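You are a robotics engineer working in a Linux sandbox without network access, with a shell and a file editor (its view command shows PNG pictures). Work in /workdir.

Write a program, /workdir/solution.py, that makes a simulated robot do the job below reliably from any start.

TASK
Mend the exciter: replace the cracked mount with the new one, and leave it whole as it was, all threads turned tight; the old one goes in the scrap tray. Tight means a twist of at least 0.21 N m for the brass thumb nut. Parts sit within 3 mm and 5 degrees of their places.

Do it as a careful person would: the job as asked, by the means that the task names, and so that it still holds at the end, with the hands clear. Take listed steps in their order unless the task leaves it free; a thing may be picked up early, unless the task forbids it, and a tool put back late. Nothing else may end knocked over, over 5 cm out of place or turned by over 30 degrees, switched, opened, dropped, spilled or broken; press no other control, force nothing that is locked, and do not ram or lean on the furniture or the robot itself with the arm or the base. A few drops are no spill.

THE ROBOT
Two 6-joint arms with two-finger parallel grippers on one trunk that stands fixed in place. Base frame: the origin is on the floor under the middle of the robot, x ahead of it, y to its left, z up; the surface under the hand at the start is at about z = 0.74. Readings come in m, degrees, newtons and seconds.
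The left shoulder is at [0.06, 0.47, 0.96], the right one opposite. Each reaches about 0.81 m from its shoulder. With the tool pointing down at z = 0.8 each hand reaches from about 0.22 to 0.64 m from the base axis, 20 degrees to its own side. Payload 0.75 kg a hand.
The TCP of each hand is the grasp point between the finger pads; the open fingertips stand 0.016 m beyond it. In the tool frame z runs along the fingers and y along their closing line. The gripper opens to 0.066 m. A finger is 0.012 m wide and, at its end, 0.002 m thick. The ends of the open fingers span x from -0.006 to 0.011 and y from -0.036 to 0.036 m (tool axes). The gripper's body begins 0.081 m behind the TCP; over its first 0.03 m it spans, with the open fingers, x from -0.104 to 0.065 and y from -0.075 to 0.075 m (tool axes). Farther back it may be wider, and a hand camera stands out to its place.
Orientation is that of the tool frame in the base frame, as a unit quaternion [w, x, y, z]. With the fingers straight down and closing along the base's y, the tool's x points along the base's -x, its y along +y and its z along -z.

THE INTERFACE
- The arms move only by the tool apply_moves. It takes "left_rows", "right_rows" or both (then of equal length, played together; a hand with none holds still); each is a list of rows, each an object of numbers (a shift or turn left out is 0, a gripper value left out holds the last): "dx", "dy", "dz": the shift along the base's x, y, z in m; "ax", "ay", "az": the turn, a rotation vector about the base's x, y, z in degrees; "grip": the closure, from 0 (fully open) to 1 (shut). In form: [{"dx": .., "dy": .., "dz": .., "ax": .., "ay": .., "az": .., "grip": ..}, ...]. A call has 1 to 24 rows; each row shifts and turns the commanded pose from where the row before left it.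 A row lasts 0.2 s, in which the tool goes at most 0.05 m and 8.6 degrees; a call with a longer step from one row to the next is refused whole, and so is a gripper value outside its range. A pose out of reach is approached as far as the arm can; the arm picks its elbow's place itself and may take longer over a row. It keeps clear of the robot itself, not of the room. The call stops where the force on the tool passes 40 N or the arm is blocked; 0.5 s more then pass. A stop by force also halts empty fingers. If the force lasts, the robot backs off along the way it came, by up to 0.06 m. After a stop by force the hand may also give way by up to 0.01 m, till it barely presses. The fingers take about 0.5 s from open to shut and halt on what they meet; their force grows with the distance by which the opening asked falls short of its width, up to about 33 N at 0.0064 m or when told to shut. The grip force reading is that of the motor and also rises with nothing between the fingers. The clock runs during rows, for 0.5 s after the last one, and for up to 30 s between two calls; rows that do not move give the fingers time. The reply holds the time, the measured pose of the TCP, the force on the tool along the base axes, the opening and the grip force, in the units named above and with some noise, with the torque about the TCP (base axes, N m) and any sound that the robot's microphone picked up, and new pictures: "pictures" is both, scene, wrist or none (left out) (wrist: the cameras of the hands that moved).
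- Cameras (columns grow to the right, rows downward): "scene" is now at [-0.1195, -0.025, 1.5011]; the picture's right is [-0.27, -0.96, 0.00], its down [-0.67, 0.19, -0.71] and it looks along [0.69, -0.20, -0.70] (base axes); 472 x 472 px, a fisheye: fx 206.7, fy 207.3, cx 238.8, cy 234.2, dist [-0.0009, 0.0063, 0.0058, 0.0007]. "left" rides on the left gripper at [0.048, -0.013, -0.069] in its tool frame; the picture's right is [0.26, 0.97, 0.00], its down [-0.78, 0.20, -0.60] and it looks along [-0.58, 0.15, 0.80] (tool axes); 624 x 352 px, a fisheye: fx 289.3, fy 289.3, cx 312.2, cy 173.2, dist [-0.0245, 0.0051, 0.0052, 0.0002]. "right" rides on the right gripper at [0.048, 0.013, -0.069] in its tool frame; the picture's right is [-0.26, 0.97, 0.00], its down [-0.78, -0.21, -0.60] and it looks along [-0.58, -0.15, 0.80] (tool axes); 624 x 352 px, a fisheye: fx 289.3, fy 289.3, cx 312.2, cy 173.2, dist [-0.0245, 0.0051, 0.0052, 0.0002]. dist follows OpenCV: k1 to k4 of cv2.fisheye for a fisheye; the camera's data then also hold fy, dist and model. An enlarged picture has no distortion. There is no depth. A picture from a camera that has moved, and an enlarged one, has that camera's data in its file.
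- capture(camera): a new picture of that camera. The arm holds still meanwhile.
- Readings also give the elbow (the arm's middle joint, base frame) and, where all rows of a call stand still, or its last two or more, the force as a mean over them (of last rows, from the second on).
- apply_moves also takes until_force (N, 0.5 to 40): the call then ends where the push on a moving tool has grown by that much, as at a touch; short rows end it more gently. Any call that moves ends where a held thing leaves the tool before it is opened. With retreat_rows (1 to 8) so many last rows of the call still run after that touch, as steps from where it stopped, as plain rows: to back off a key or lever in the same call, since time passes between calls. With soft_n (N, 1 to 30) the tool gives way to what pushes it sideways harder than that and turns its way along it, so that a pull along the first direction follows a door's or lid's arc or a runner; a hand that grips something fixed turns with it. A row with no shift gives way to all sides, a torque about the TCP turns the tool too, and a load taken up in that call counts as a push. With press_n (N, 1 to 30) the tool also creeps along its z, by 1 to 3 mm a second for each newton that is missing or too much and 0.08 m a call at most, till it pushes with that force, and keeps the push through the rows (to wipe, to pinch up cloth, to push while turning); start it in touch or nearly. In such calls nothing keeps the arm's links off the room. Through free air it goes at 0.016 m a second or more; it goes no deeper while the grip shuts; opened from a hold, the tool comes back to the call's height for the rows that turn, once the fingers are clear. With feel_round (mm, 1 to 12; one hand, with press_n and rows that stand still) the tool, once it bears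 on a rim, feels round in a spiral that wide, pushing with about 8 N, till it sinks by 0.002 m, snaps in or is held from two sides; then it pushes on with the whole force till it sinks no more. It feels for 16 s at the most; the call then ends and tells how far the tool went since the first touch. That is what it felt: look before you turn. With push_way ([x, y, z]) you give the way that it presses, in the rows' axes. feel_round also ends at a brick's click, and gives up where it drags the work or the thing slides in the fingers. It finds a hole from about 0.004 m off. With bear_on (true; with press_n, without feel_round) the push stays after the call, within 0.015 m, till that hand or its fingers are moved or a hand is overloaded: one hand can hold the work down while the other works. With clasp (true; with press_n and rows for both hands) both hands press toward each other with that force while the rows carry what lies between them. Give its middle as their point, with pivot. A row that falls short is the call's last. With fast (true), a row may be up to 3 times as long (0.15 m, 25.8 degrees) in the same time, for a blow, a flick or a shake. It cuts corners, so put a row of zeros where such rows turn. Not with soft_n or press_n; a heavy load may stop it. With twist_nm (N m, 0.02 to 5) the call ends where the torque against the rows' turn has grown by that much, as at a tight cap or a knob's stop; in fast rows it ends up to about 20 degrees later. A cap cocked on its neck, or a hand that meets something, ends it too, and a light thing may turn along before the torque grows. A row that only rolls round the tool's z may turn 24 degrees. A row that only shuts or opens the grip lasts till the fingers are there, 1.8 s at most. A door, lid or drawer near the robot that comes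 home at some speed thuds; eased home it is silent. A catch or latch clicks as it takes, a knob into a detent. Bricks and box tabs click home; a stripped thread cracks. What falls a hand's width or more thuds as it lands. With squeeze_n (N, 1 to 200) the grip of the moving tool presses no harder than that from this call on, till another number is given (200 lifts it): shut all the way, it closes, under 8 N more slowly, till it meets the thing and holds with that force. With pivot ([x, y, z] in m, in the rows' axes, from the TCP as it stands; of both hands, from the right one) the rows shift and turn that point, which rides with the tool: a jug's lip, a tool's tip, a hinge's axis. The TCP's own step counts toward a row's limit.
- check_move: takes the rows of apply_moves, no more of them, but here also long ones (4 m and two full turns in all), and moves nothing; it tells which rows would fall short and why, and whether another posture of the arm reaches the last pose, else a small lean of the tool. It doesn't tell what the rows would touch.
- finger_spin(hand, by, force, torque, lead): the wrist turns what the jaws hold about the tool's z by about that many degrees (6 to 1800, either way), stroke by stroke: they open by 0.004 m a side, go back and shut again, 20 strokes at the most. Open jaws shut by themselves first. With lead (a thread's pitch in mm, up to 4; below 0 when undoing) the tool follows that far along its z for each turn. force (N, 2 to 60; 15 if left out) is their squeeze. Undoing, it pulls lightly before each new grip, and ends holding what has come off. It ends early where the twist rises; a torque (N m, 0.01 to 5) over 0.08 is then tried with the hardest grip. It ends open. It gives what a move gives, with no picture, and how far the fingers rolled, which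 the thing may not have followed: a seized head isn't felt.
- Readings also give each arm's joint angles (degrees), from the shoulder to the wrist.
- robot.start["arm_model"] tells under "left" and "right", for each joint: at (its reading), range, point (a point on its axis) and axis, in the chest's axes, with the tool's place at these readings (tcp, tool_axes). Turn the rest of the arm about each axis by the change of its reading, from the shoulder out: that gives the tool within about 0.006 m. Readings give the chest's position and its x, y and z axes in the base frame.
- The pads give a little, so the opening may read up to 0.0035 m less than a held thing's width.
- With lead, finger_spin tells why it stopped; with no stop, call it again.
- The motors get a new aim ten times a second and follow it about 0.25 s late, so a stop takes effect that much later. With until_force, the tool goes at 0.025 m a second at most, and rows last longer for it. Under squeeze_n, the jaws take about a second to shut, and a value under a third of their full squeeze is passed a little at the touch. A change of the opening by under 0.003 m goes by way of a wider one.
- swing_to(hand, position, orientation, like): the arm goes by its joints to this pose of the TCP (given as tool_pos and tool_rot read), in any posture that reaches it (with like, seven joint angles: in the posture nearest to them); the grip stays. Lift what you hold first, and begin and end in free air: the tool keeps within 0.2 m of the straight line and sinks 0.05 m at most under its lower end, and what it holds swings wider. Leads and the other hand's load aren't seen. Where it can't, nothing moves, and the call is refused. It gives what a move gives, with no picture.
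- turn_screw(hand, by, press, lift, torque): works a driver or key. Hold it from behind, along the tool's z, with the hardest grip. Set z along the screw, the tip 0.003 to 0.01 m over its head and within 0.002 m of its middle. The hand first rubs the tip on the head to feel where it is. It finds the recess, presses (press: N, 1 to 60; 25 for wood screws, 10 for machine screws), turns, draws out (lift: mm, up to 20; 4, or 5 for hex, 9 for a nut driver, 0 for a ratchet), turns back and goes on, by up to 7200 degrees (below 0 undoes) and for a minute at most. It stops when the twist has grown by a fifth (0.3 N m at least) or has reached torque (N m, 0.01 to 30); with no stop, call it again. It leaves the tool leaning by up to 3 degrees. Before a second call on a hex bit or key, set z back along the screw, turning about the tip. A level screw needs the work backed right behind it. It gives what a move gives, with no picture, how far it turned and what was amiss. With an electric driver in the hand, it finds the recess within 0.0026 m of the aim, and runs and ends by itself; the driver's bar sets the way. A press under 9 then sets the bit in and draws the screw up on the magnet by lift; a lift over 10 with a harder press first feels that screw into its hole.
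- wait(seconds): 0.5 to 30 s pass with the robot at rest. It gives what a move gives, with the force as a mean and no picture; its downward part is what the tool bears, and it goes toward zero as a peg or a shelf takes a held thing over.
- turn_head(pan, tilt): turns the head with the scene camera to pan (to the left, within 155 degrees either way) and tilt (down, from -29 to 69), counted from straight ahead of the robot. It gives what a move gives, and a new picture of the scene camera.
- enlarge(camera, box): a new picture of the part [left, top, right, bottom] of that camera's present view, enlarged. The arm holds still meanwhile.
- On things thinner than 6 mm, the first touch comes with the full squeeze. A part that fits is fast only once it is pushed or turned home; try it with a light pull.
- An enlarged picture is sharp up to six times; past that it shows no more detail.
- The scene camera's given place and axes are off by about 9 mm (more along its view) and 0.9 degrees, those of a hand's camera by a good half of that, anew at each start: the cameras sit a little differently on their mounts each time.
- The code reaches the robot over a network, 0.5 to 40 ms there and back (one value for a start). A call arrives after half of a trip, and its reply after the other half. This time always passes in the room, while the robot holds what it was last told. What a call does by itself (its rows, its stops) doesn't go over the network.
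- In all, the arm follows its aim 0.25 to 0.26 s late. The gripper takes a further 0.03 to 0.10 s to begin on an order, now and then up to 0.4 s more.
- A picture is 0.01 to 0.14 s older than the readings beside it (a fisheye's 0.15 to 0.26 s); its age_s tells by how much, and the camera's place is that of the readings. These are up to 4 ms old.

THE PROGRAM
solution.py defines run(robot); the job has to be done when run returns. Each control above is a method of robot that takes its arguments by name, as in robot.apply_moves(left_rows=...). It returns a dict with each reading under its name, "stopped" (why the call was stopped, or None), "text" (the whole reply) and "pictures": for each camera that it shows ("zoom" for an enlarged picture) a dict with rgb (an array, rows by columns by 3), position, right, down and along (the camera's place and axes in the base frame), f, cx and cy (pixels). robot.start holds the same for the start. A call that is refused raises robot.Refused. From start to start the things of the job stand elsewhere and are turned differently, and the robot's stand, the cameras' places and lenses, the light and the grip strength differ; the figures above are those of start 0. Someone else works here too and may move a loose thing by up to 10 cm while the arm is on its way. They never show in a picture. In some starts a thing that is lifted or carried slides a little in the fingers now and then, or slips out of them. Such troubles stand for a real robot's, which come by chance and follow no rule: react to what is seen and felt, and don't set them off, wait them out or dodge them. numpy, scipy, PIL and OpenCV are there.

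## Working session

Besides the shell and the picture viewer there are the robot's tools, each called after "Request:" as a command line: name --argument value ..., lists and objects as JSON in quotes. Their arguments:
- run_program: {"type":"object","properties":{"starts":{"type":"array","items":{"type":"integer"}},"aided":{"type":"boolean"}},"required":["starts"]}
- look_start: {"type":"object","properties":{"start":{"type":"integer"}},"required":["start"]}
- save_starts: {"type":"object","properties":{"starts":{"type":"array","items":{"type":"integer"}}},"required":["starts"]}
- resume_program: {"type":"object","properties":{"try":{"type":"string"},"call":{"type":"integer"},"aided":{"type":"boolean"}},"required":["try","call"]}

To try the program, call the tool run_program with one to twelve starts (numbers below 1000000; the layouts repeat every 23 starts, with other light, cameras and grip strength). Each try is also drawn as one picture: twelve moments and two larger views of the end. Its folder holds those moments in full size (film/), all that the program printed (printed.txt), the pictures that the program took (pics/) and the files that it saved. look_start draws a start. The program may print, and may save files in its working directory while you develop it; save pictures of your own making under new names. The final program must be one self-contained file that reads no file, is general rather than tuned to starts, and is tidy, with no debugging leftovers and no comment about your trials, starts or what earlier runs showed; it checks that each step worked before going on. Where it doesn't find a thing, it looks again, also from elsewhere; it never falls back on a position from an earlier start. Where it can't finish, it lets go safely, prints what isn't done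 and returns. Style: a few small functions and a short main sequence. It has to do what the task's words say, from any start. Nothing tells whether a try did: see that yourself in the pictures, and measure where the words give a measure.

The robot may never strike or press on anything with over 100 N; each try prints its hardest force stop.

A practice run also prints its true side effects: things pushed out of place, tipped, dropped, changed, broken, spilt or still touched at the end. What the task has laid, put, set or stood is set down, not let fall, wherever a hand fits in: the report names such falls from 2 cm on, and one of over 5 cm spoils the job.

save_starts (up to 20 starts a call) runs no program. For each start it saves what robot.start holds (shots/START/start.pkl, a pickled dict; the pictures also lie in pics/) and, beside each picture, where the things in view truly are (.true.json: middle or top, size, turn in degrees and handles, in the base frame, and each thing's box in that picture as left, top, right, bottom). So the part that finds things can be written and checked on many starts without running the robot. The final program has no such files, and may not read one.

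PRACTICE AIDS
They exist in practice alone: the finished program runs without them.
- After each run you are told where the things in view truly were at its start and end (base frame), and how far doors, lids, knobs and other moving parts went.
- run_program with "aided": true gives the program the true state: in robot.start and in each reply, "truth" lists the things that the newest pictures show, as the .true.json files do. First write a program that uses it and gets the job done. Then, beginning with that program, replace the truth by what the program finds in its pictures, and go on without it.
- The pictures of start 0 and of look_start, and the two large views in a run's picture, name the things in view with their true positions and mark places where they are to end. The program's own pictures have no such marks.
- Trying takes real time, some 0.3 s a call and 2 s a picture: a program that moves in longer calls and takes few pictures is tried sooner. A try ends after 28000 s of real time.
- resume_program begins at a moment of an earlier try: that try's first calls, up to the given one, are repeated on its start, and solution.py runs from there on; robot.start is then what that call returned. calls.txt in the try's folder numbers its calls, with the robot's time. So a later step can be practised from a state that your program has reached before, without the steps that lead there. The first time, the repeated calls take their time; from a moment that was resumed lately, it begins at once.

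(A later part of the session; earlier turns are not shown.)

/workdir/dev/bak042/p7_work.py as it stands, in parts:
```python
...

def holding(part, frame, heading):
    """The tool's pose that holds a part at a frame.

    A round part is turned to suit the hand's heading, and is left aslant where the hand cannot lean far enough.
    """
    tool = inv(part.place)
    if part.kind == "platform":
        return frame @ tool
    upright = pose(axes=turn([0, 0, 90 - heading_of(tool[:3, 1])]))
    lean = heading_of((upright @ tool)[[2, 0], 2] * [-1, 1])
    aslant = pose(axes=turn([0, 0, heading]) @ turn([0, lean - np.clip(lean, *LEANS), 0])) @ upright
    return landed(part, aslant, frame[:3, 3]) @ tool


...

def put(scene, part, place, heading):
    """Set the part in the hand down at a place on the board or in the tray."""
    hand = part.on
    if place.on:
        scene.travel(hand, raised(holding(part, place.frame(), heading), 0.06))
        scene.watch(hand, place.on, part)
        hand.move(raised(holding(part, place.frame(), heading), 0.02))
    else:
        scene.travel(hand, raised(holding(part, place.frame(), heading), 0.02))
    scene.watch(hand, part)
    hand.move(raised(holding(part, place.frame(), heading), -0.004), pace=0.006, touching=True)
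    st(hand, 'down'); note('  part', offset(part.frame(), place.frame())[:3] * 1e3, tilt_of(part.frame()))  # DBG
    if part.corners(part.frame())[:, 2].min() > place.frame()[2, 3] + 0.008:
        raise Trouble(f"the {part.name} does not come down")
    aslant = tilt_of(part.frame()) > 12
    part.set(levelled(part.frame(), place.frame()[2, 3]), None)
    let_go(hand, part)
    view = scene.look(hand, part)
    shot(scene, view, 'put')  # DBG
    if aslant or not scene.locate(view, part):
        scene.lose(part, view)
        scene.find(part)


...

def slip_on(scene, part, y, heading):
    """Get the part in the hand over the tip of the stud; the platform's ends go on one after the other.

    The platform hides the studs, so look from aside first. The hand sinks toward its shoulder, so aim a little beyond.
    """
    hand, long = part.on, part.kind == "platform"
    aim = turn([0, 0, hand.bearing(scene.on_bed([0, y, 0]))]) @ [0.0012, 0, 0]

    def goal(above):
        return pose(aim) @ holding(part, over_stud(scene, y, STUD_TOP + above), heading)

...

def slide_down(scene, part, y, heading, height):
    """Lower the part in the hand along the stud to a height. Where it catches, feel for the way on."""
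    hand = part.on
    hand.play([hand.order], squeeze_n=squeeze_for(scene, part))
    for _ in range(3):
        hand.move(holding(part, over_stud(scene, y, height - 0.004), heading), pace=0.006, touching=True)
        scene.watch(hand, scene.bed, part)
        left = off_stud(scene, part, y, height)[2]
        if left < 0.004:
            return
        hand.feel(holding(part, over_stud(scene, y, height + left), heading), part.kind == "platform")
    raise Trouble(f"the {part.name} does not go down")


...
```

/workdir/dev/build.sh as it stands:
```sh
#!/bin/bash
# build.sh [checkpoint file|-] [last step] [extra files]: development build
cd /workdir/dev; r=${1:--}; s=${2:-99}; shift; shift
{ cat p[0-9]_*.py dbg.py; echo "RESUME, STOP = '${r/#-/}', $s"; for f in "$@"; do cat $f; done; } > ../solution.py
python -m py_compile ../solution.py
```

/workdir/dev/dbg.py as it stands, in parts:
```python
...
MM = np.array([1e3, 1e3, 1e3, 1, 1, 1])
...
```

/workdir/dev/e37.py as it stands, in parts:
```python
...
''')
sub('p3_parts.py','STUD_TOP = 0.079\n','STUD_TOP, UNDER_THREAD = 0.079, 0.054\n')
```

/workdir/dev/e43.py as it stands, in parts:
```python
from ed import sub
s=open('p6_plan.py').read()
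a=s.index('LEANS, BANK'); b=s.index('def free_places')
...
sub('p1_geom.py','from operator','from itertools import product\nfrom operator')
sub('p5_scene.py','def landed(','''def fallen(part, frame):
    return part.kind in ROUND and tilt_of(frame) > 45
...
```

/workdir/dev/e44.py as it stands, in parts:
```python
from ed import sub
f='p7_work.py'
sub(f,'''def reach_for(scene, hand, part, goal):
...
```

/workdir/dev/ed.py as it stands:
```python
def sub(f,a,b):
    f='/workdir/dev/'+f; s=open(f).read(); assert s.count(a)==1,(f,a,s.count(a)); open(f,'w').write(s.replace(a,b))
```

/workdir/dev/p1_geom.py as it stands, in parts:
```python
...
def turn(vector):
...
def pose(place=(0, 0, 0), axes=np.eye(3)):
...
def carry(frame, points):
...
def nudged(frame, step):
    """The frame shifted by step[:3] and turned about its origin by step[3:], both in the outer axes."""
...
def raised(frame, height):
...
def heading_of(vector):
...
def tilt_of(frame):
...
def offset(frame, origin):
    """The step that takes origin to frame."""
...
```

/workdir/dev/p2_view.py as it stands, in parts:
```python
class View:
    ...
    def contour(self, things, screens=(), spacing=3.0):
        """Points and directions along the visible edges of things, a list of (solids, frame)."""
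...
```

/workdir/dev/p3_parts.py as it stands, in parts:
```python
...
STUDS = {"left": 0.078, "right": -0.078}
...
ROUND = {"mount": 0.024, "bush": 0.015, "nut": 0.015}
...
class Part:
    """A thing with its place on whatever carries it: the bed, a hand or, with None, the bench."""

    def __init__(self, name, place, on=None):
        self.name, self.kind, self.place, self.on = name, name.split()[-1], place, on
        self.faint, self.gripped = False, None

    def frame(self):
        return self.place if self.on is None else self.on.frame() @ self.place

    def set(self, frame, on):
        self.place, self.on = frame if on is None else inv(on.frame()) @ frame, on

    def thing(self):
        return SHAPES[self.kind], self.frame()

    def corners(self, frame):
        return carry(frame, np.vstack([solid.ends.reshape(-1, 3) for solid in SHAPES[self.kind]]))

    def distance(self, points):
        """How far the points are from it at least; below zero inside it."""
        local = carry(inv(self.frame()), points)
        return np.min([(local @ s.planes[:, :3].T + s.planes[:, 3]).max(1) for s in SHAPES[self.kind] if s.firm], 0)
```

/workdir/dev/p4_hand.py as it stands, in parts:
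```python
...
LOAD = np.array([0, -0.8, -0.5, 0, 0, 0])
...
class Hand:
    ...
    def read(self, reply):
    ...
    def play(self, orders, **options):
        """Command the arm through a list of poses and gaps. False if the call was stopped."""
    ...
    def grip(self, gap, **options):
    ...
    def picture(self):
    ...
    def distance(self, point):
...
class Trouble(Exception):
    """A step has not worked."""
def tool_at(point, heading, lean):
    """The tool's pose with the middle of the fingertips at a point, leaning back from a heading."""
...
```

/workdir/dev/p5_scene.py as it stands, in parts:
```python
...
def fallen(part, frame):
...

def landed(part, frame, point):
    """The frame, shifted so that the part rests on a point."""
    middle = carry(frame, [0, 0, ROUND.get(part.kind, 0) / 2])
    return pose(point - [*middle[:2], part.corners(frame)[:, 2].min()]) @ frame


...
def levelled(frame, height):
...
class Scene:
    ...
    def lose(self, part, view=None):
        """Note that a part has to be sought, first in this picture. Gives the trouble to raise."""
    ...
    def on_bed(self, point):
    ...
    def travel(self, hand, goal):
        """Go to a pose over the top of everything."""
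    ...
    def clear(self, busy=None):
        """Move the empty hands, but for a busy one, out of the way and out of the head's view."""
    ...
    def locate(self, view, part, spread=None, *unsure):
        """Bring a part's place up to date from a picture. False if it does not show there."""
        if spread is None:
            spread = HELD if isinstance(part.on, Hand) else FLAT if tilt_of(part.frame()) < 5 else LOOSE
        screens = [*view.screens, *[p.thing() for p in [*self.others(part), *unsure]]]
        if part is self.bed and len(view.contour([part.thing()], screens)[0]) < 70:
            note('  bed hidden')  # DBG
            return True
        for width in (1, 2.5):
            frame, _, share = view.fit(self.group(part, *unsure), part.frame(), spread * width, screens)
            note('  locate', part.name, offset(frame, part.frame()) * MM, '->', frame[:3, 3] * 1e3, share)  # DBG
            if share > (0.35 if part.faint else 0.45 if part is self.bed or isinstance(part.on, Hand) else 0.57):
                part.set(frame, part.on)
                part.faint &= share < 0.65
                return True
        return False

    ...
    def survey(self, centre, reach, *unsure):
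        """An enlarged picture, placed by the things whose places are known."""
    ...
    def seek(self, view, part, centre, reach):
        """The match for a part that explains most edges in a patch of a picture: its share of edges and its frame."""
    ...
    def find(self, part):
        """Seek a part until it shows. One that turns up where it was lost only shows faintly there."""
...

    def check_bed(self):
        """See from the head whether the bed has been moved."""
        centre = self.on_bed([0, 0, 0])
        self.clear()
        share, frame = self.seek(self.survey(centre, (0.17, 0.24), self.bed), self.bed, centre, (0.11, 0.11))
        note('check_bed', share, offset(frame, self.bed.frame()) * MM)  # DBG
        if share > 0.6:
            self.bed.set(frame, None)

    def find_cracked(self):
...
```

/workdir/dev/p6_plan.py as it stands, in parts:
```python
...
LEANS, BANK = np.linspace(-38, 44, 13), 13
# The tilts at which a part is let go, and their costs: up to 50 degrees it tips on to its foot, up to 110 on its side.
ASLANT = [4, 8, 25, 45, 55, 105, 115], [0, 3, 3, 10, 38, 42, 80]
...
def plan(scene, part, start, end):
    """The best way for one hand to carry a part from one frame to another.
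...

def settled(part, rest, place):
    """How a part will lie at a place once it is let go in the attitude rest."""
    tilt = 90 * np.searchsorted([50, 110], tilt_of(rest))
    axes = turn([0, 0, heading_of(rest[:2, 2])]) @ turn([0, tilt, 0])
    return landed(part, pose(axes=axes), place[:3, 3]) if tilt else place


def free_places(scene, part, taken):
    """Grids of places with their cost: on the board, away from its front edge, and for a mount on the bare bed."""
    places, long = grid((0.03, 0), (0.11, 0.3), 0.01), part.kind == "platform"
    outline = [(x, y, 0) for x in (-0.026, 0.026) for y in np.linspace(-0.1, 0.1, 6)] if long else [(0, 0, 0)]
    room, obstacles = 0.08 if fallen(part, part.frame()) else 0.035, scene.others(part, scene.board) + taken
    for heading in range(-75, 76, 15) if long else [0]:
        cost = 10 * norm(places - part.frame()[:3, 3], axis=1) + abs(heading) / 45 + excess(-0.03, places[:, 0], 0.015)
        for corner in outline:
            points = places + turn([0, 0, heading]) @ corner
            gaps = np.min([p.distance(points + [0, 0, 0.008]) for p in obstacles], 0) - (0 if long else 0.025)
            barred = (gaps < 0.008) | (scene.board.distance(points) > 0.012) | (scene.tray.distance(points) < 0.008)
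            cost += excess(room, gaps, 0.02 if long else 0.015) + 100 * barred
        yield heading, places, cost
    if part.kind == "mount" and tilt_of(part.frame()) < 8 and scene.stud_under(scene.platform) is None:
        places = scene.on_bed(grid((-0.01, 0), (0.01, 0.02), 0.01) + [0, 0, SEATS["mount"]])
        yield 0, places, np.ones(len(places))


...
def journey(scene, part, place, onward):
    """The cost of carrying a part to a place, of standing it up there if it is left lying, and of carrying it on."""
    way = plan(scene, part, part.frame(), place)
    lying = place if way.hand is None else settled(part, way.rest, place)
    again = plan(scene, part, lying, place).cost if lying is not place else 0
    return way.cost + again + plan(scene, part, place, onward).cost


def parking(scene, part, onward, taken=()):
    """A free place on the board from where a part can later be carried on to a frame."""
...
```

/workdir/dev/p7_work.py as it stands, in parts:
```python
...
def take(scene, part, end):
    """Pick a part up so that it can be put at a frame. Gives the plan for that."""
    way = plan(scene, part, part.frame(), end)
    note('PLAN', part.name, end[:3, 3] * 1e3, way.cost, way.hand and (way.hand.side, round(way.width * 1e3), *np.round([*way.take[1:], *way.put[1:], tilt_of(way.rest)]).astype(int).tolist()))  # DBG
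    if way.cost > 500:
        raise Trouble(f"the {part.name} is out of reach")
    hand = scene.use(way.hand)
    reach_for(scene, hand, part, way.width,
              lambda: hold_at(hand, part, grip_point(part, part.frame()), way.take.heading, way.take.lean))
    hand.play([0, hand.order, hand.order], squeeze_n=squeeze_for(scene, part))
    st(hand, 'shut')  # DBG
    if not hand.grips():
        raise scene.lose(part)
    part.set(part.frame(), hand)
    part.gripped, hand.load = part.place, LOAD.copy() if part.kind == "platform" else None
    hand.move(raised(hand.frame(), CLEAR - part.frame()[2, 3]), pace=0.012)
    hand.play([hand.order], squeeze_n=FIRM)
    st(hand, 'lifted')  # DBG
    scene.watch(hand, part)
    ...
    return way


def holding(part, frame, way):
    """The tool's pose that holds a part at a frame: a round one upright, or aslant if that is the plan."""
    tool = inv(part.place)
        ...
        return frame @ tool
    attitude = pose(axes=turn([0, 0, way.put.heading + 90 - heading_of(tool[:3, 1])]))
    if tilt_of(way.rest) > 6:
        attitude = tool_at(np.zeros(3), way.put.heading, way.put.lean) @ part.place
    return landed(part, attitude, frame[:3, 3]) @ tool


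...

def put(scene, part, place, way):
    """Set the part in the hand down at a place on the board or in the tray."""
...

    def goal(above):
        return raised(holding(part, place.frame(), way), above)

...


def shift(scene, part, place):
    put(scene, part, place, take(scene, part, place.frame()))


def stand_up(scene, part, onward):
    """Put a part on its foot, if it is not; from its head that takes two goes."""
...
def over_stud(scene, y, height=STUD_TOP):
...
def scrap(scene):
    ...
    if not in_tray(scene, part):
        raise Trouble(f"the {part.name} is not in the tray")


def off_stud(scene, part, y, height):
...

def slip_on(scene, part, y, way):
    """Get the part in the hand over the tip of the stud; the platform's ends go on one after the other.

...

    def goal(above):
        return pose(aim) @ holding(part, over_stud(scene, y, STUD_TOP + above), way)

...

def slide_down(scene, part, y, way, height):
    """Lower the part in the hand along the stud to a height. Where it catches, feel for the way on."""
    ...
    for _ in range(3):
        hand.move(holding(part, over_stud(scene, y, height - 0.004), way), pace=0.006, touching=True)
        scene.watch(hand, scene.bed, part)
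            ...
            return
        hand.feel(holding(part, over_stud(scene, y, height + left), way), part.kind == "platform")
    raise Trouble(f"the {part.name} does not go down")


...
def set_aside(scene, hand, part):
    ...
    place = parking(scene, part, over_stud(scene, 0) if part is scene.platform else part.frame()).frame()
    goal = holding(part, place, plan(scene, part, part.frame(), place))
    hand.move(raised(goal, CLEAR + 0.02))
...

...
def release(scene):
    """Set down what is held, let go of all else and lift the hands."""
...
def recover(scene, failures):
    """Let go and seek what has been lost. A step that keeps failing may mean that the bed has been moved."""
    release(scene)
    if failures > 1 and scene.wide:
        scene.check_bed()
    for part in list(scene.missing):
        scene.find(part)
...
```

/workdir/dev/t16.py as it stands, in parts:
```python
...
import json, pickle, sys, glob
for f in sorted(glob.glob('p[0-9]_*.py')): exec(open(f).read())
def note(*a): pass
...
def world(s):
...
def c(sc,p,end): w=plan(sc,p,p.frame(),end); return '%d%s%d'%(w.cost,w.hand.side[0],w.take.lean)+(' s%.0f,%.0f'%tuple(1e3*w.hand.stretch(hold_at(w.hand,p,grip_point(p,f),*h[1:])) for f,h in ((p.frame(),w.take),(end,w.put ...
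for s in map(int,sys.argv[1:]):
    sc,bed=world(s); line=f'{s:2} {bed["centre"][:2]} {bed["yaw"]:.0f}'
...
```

```bash
cd /workdir/dev; cat > e45.py <<'E'
from ed import sub
f='p7_work.py'
s=open(f).read()
s=s.replace('def slip_on(scene, part, y, way)','def slip_on(scene, part, y, heading)').replace('STUD_TOP + above), way)','STUD_TOP + above), heading)')
s=s.replace('def slide_down(scene, part, y, way, height)','def slide_down(scene, part, y, heading, height)').replace('height - 0.004), way)','height - 0.004), heading)').replace('height + left), way)','height + left), heading)')
s=s.replace('slip_on(scene, part, y, way)','slip_on(scene, part, y, way.put.heading)').replace('slide_down(scene, part, y, way, height)','slide_down(scene, part, y, way.put.heading, height)')
s=s.replace('def put(scene, part, place, way)','def put(scene, part, place, heading)').replace('holding(part, place.frame(), way)','holding(part, place.frame(), heading)').replace('take(scene, part, place.frame()))','take(scene, part, place.frame()).put.heading)')
s=s.replace('plan(scene, part, part.frame(), place))','plan(scene, part, part.frame(), place).put.heading)')
open(f,'w').write(s)
sub(f,'def holding(part, frame, way):','def holding(part, frame, heading):')
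sub(f,'''    attitude = pose(axes=turn([0, 0, way.put.heading + 90 - heading_of(tool[:3, 1])]))
    if tilt_of(way.rest) > 6:
        attitude = tool_at(np.zeros(3), way.put.heading, way.put.lean) @ part.place
''','''    attitude = pose(axes=turn([0, 0, heading + 90 - heading_of(tool[:3, 1])]))
    if part.aslant is not None:
        attitude = tool_at(np.zeros(3), heading, part.aslant) @ part.place
''')
sub(f,'a round one upright, or aslant if that is the plan.','a round one upright, unless it is to be left aslant.')
sub(f,'''    part.gripped, hand.load = part.place, LOAD.copy() if part.kind == "platform" else None
''','''    part.gripped, part.aslant = part.place, way.put.lean if tilt_of(way.rest) > 6 else None
    hand.load = LOAD.copy() if part.kind == "platform" else None
''')
sub('p3_parts.py','''    """A thing with its place on whatever carries it: the bed, a hand or, with None, the bench."""
''','''    """A thing with its place on whatever carries it: the bed, the tray, a hand or, with None, the bench.

    It notes whether it shows faintly, its place in the hand when gripped, and the hand's lean if it is put aslant.
    """
''')
sub('p3_parts.py','self.faint, self.gripped = False, None','self.faint, self.gripped, self.aslant = False, None, None')
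# hidden parts, tray check
sub('p5_scene.py','''        """Bring a part's place up to date from a picture. False if it does not show there."""
''','''        """Bring a part's place up to date from a picture, unless it is hidden. False if it is not there."""
''')
sub('p5_scene.py','''        if part is self.bed and len(view.contour([part.thing()], screens)[0]) < 70:
            note('  bed hidden')  # DBG
''','''        seen, whole = (len(view.contour([part.thing()], hiding)[0]) for hiding in (screens, []))
        if part.on is None and seen < (70 if part is self.bed else 0.35 * whole):
            note('  hidden', part.name, seen, whole)  # DBG
''')
sub('p5_scene.py','''    def check_bed(self):
        """See from the head whether the bed has been moved."""
        centre = self.on_bed([0, 0, 0])
        self.clear()
        share, frame = self.seek(self.survey(centre, (0.17, 0.24), self.bed), self.bed, centre, (0.11, 0.11))
        note('check_bed', share, offset(frame, self.bed.frame()) * MM)  # DBG
        if share > 0.6:
            self.bed.set(frame, None)
''','''    def check(self, part):
        """See from the head whether a large thing has been moved."""
        centre = part.frame()[:3, 3] * [1, 1, 0]
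        self.clear()
        share, frame = self.seek(self.survey(centre, (0.17, 0.24), part), part, centre, (0.11, 0.11))
        note('check', part.name, share, offset(frame, part.frame()) * MM)  # DBG
        if share > 0.6:
            part.set(frame, None)
''')
sub(f,'''may mean that the bed has been moved."""
    release(scene)
    if failures > 1 and scene.wide:
        scene.check_bed()
''','''may mean that the bed or tray has moved."""
    release(scene)
    if failures > 1 and scene.tray in scene.parts:
        scene.check(scene.bed)
        scene.check(scene.tray)
''')
sub(f,'''        raise Trouble(f"the {part.name} is not in the tray")
''','''        raise Trouble(f"the {part.name} is not in the tray")
    part.set(part.frame(), scene.tray)
''')
E
python e45.py; sed -n 1,125p p7_work.py
```

```text
# ---------------------------------------------------------------- carrying

FIRM, GENTLE = 200, 9


def reach_for(scene, hand, part, width, goal):
    """Lower the open fingers round a part, to the pose that goal() gives once it has been seen from close by."""
    hand.width = width
    hand.grip(width + ROOM, squeeze_n=FIRM)
    above = 0.038 if part.kind == "platform" else 0.032 if fallen(part, part.frame()) else 0.018
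    scene.travel(hand, raised(goal(), above) @ pose((0, 0, -0.03)))
    scene.watch(hand, part.on or part)
    hand.move(raised(goal(), above))
    scene.watch(hand, part.on or part)
    hand.settle(goal(), 0.002, 1)
    hand.move(goal(), pace=0.008)
    hand.settle(goal(), 0.0012, 0.002)
    st(hand, 'at')  # DBG


def squeeze_for(scene, part):
    """A small part binds on its stud unless the fingers let it find its own way."""
    return GENTLE if part.kind in ROUND and scene.stud_under(part) is not None else FIRM


def take(scene, part, end):
    """Pick a part up so that it can be put at a frame. Gives the plan for that."""
    way = plan(scene, part, part.frame(), end)
    note('PLAN', part.name, end[:3, 3] * 1e3, way.cost, way.hand and (way.hand.side, round(way.width * 1e3), *np.round([*way.take[1:], *way.put[1:], tilt_of(way.rest)]).astype(int).tolist()))  # DBG
    if way.cost > 500:
        raise Trouble(f"the {part.name} is out of reach")
    hand = scene.use(way.hand)
    reach_for(scene, hand, part, way.width,
              lambda: hold_at(hand, part, grip_point(part, part.frame()), way.take.heading, way.take.lean))
    hand.play([0, hand.order, hand.order], squeeze_n=squeeze_for(scene, part))
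    st(hand, 'shut')  # DBG
    if not hand.grips():
        raise scene.lose(part)
    part.set(part.frame(), hand)
    part.gripped, part.aslant = part.place, way.put.lean if tilt_of(way.rest) > 6 else None
    hand.load = LOAD.copy() if part.kind == "platform" else None
    hand.move(raised(hand.frame(), CLEAR - part.frame()[2, 3]), pace=0.012)
    hand.play([hand.order], squeeze_n=FIRM)
    st(hand, 'lifted')  # DBG
    scene.watch(hand, part)
    if part.frame()[2, 3] < STUD_TOP + 0.004:
        raise Trouble(f"the {part.name} does not come up")
    return way


def holding(part, frame, heading):
    """The tool's pose that holds a part at a frame: a round one upright, unless it is to be left aslant."""
    tool = inv(part.place)
    if part.kind == "platform":
        return frame @ tool
    attitude = pose(axes=turn([0, 0, heading + 90 - heading_of(tool[:3, 1])]))
    if part.aslant is not None:
        attitude = tool_at(np.zeros(3), heading, part.aslant) @ part.place
    return landed(part, attitude, frame[:3, 3]) @ tool


def let_go(hand, part):
    hand.load = None
    hand.relax()
    hand.grip(hand.width + ROOM, squeeze_n=FIRM)
    hand.move(raised(hand.frame(), 0.045 if part.kind == "platform" else 0.035), pace=0.01)


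def put(scene, part, place, heading):
    """Set the part in the hand down at a place on the board or in the tray."""
    hand = part.on

    def goal(above):
        return raised(holding(part, place.frame(), heading), above)

    scene.travel(hand, goal(0.06 if place.on else 0.02))
    if place.on:
        scene.watch(hand, place.on, part)
        hand.move(goal(0.02))
    scene.watch(hand, part)
    hand.move(goal(-0.004), pace=0.006, touching=True)
    st(hand, 'down'); note('  part', offset(part.frame(), place.frame())[:3] * 1e3, tilt_of(part.frame()))  # DBG
    if part.corners(part.frame())[:, 2].min() > place.frame()[2, 3] + 0.008:
        raise Trouble(f"the {part.name} does not come down")
    tips = 12 < tilt_of(part.frame()) < 80
    part.set(settled(part, part.frame(), levelled(part.frame(), place.frame()[2, 3])), None)
    let_go(hand, part)
    view = scene.look(hand, part)
    shot(scene, view, 'put')  # DBG
    if tips or not scene.locate(view, part):
        scene.lose(part, view)
        scene.find(part)


def shift(scene, part, place):
    put(scene, part, place, take(scene, part, place.frame()).put.heading)


def stand_up(scene, part, onward):
    """Put a part on its foot, if it is not; from its head that takes two goes."""
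    for _ in range(6):
        if tilt_of(part.frame()) < 8:
            return
        shift(scene, part, parking(scene, part, onward))
    raise Trouble(f"the {part.name} does not stand up")


def bring(scene, part, end):
    """Where no hand can carry a part to a frame in one go, take it halfway first."""
    for _ in range(2):
        stand_up(scene, part, end)
        if plan(scene, part, part.frame(), end).cost < 25:
            return
        shift(scene, part, parking(scene, part, end))


def over_stud(scene, y, height=STUD_TOP):
    return scene.bed.frame() @ pose((0, y, height))


def take_off(scene, part, y):
    """Lay a part of the exciter aside on the board, leaving room there for the platform."""
    if part.kind == "nut" and part.on is scene.bed:
```

```bash
cd /workdir/dev; cat > e46.py <<'E'
from ed import sub
s=open('p6_plan.py').read()
a=s.index('def settled'); b=s.index('def free_places')
open('p6_plan.py','w').write(s[:a]+s[b:])
sub('p5_scene.py','''def landed(part, frame, point):
    """The frame, shifted so that the part rests on a point."""
    middle = carry(frame, [0, 0, ROUND.get(part.kind, 0) / 2])
    return pose(point - [*middle[:2], part.corners(frame)[:, 2].min()]) @ frame
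''','''def foot(part, frame):
    """The point under a part's middle, as low as the part reaches."""
    return np.r_[carry(frame, [0, 0, ROUND.get(part.kind, 0) / 2])[:2], part.corners(frame)[:, 2].min()]


def landed(part, frame, point):
    """The frame, shifted so that the part rests on a point."""
    return pose(point - foot(part, frame)) @ frame


def settled(part, frame, point):
    """How a part comes to lie on a point when it is let go as the frame is tilted: on its foot, side or head."""
    tilt = 90 * np.searchsorted([50, 110], tilt_of(frame))
    heading = heading_of(frame[:2, 2 if tilt else 0])
    return landed(part, pose(axes=turn([0, 0, heading]) @ turn([0, tilt, 0])), point)
''')
sub('p6_plan.py','''    lying = place if way.hand is None else settled(part, way.rest, place)
    again = plan(scene, part, lying, place).cost if lying is not place else 0
''','''    left = settled(part, way.rest, place[:3, 3]) if way.hand else place
    again = plan(scene, part, left, place).cost if fallen(part, left) else 0
''')
sub('p6_plan.py','# The tilts at which a part is let go, and their costs: up to 50 degrees it tips on to its foot, up to 110 on its side.','# The tilts at which a part may be let go, and what they cost.')
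sub('p7_work.py','''    tips = 12 < tilt_of(part.frame()) < 80
    part.set(settled(part, part.frame(), levelled(part.frame(), place.frame()[2, 3])), None)
''','''    tips, spot = 12 < tilt_of(part.frame()) < 80, np.r_[foot(part, part.frame())[:2], place.frame()[2, 3]]
    part.set(settled(part, part.frame(), spot), None)
''')
E
python e46.py; cat > droptest.py <<'E'
START = int(os.getcwd().split('start')[-1]); rng = np.random.default_rng(START)
def drop(scene, part, y):
    for _ in range(50):
        c = np.array([0, y, 0]) if rng.random() < .5 else np.array([rng.uniform(-.03, .09), np.sign(y) * rng.uniform(.15, .26), 0])
        point = (c + rng.normal(size=3) * .015) * [1, 1, 0]
        if plan(scene, part, part.frame(), pose(point + [0, 0, .08])).cost < 25: break
    way = take(scene, part, pose(point + [0, 0, .08])); hand = way.hand
    part.aslant = 44 if hand.distance(point) > .47 or rng.random() < .4 else -25
    goal = raised(holding(part, pose(point), way.put.heading), .115 if abs(point[1]) < .14 else .07)
    goal = nudged(goal, np.r_[0, 0, 0, turn([0, 0, way.put.heading]) @ [rng.uniform(-20, 20), 0, 0]])
    scene.travel(hand, goal); note('DROP', part.name, part.frame()[:3, 3] * 1e3, tilt_of(part.frame()))
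    hand.grip(.055); hand.play([hand.order] * 3)
    part.set(part.frame(), None); scene.lose(part); scene.find(part)
    note('LIES', part.name, part.frame()[:3, 3] * 1e3, tilt_of(part.frame()), heading_of(part.frame()[:2, 2]), 't', hand.reply['clock'])
def mend(scene, part, y):
    stand_up(scene, part, over_stud(scene, y))
    if part.on is not None or part.frame()[2, 3] > .005 or part.frame()[2, 3] < -.005 or plan(scene, part, part.frame(), over_stud(scene, y)).cost > 12: shift(scene, part, parking(scene, part, over_stud(scene, y)))
    note('MENDED', part.name, part.frame()[:3, 3] * 1e3, tilt_of(part.frame())); print('mended', part.name)
_steps = steps
def steps(scene):
    k = START % 2; y, nut, bush = list(STUDS.values())[k], scene.nuts[k], scene.bushes[k]
    job = _steps(scene)[:3] + [('nut off', take_off, nut, y)]
    def pair(p, y=y): return [('drop', drop, p, y), ('mend', mend, p, y)]
    job += pair(nut) * 4 + [('bush off', take_off, bush, y)] + pair(bush) * 2 + pair(scene.spare, .078) + pair(nut)
    return job
E
./build.sh - 99 droptest.py; python - <<'E'
import os
os.chdir('/tmp')
exec(open('/workdir/dev/t16.py').read().split('for s in map')[0].replace("'p[0-9]_*.py'","'/workdir/dev/p[0-9]_*.py'"))
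sc,_=world(3); p=sc.nuts[0]
fr=pose((.01,.2,.02),turn([0,0,30])@turn([0,95,0]))
print(settled(p,fr,np.array([.01,.2,0])).round(3)); print(settled(sc.platform,pose((0,0,0),turn([1,2,30])),np.array([.01,.2,0])).round(3))
E
```

```text
[[ 0.    -0.5    0.866  0.004]
 [ 0.     0.866  0.5    0.196]
 [-1.     0.     0.     0.015]
 [ 0.     0.     0.     1.   ]]
[[ 0.866 -0.5    0.     0.01 ]
 [ 0.5    0.866  0.     0.2  ]
 [ 0.     0.     1.     0.   ]
 [ 0.     0.     0.     1.   ]]
```

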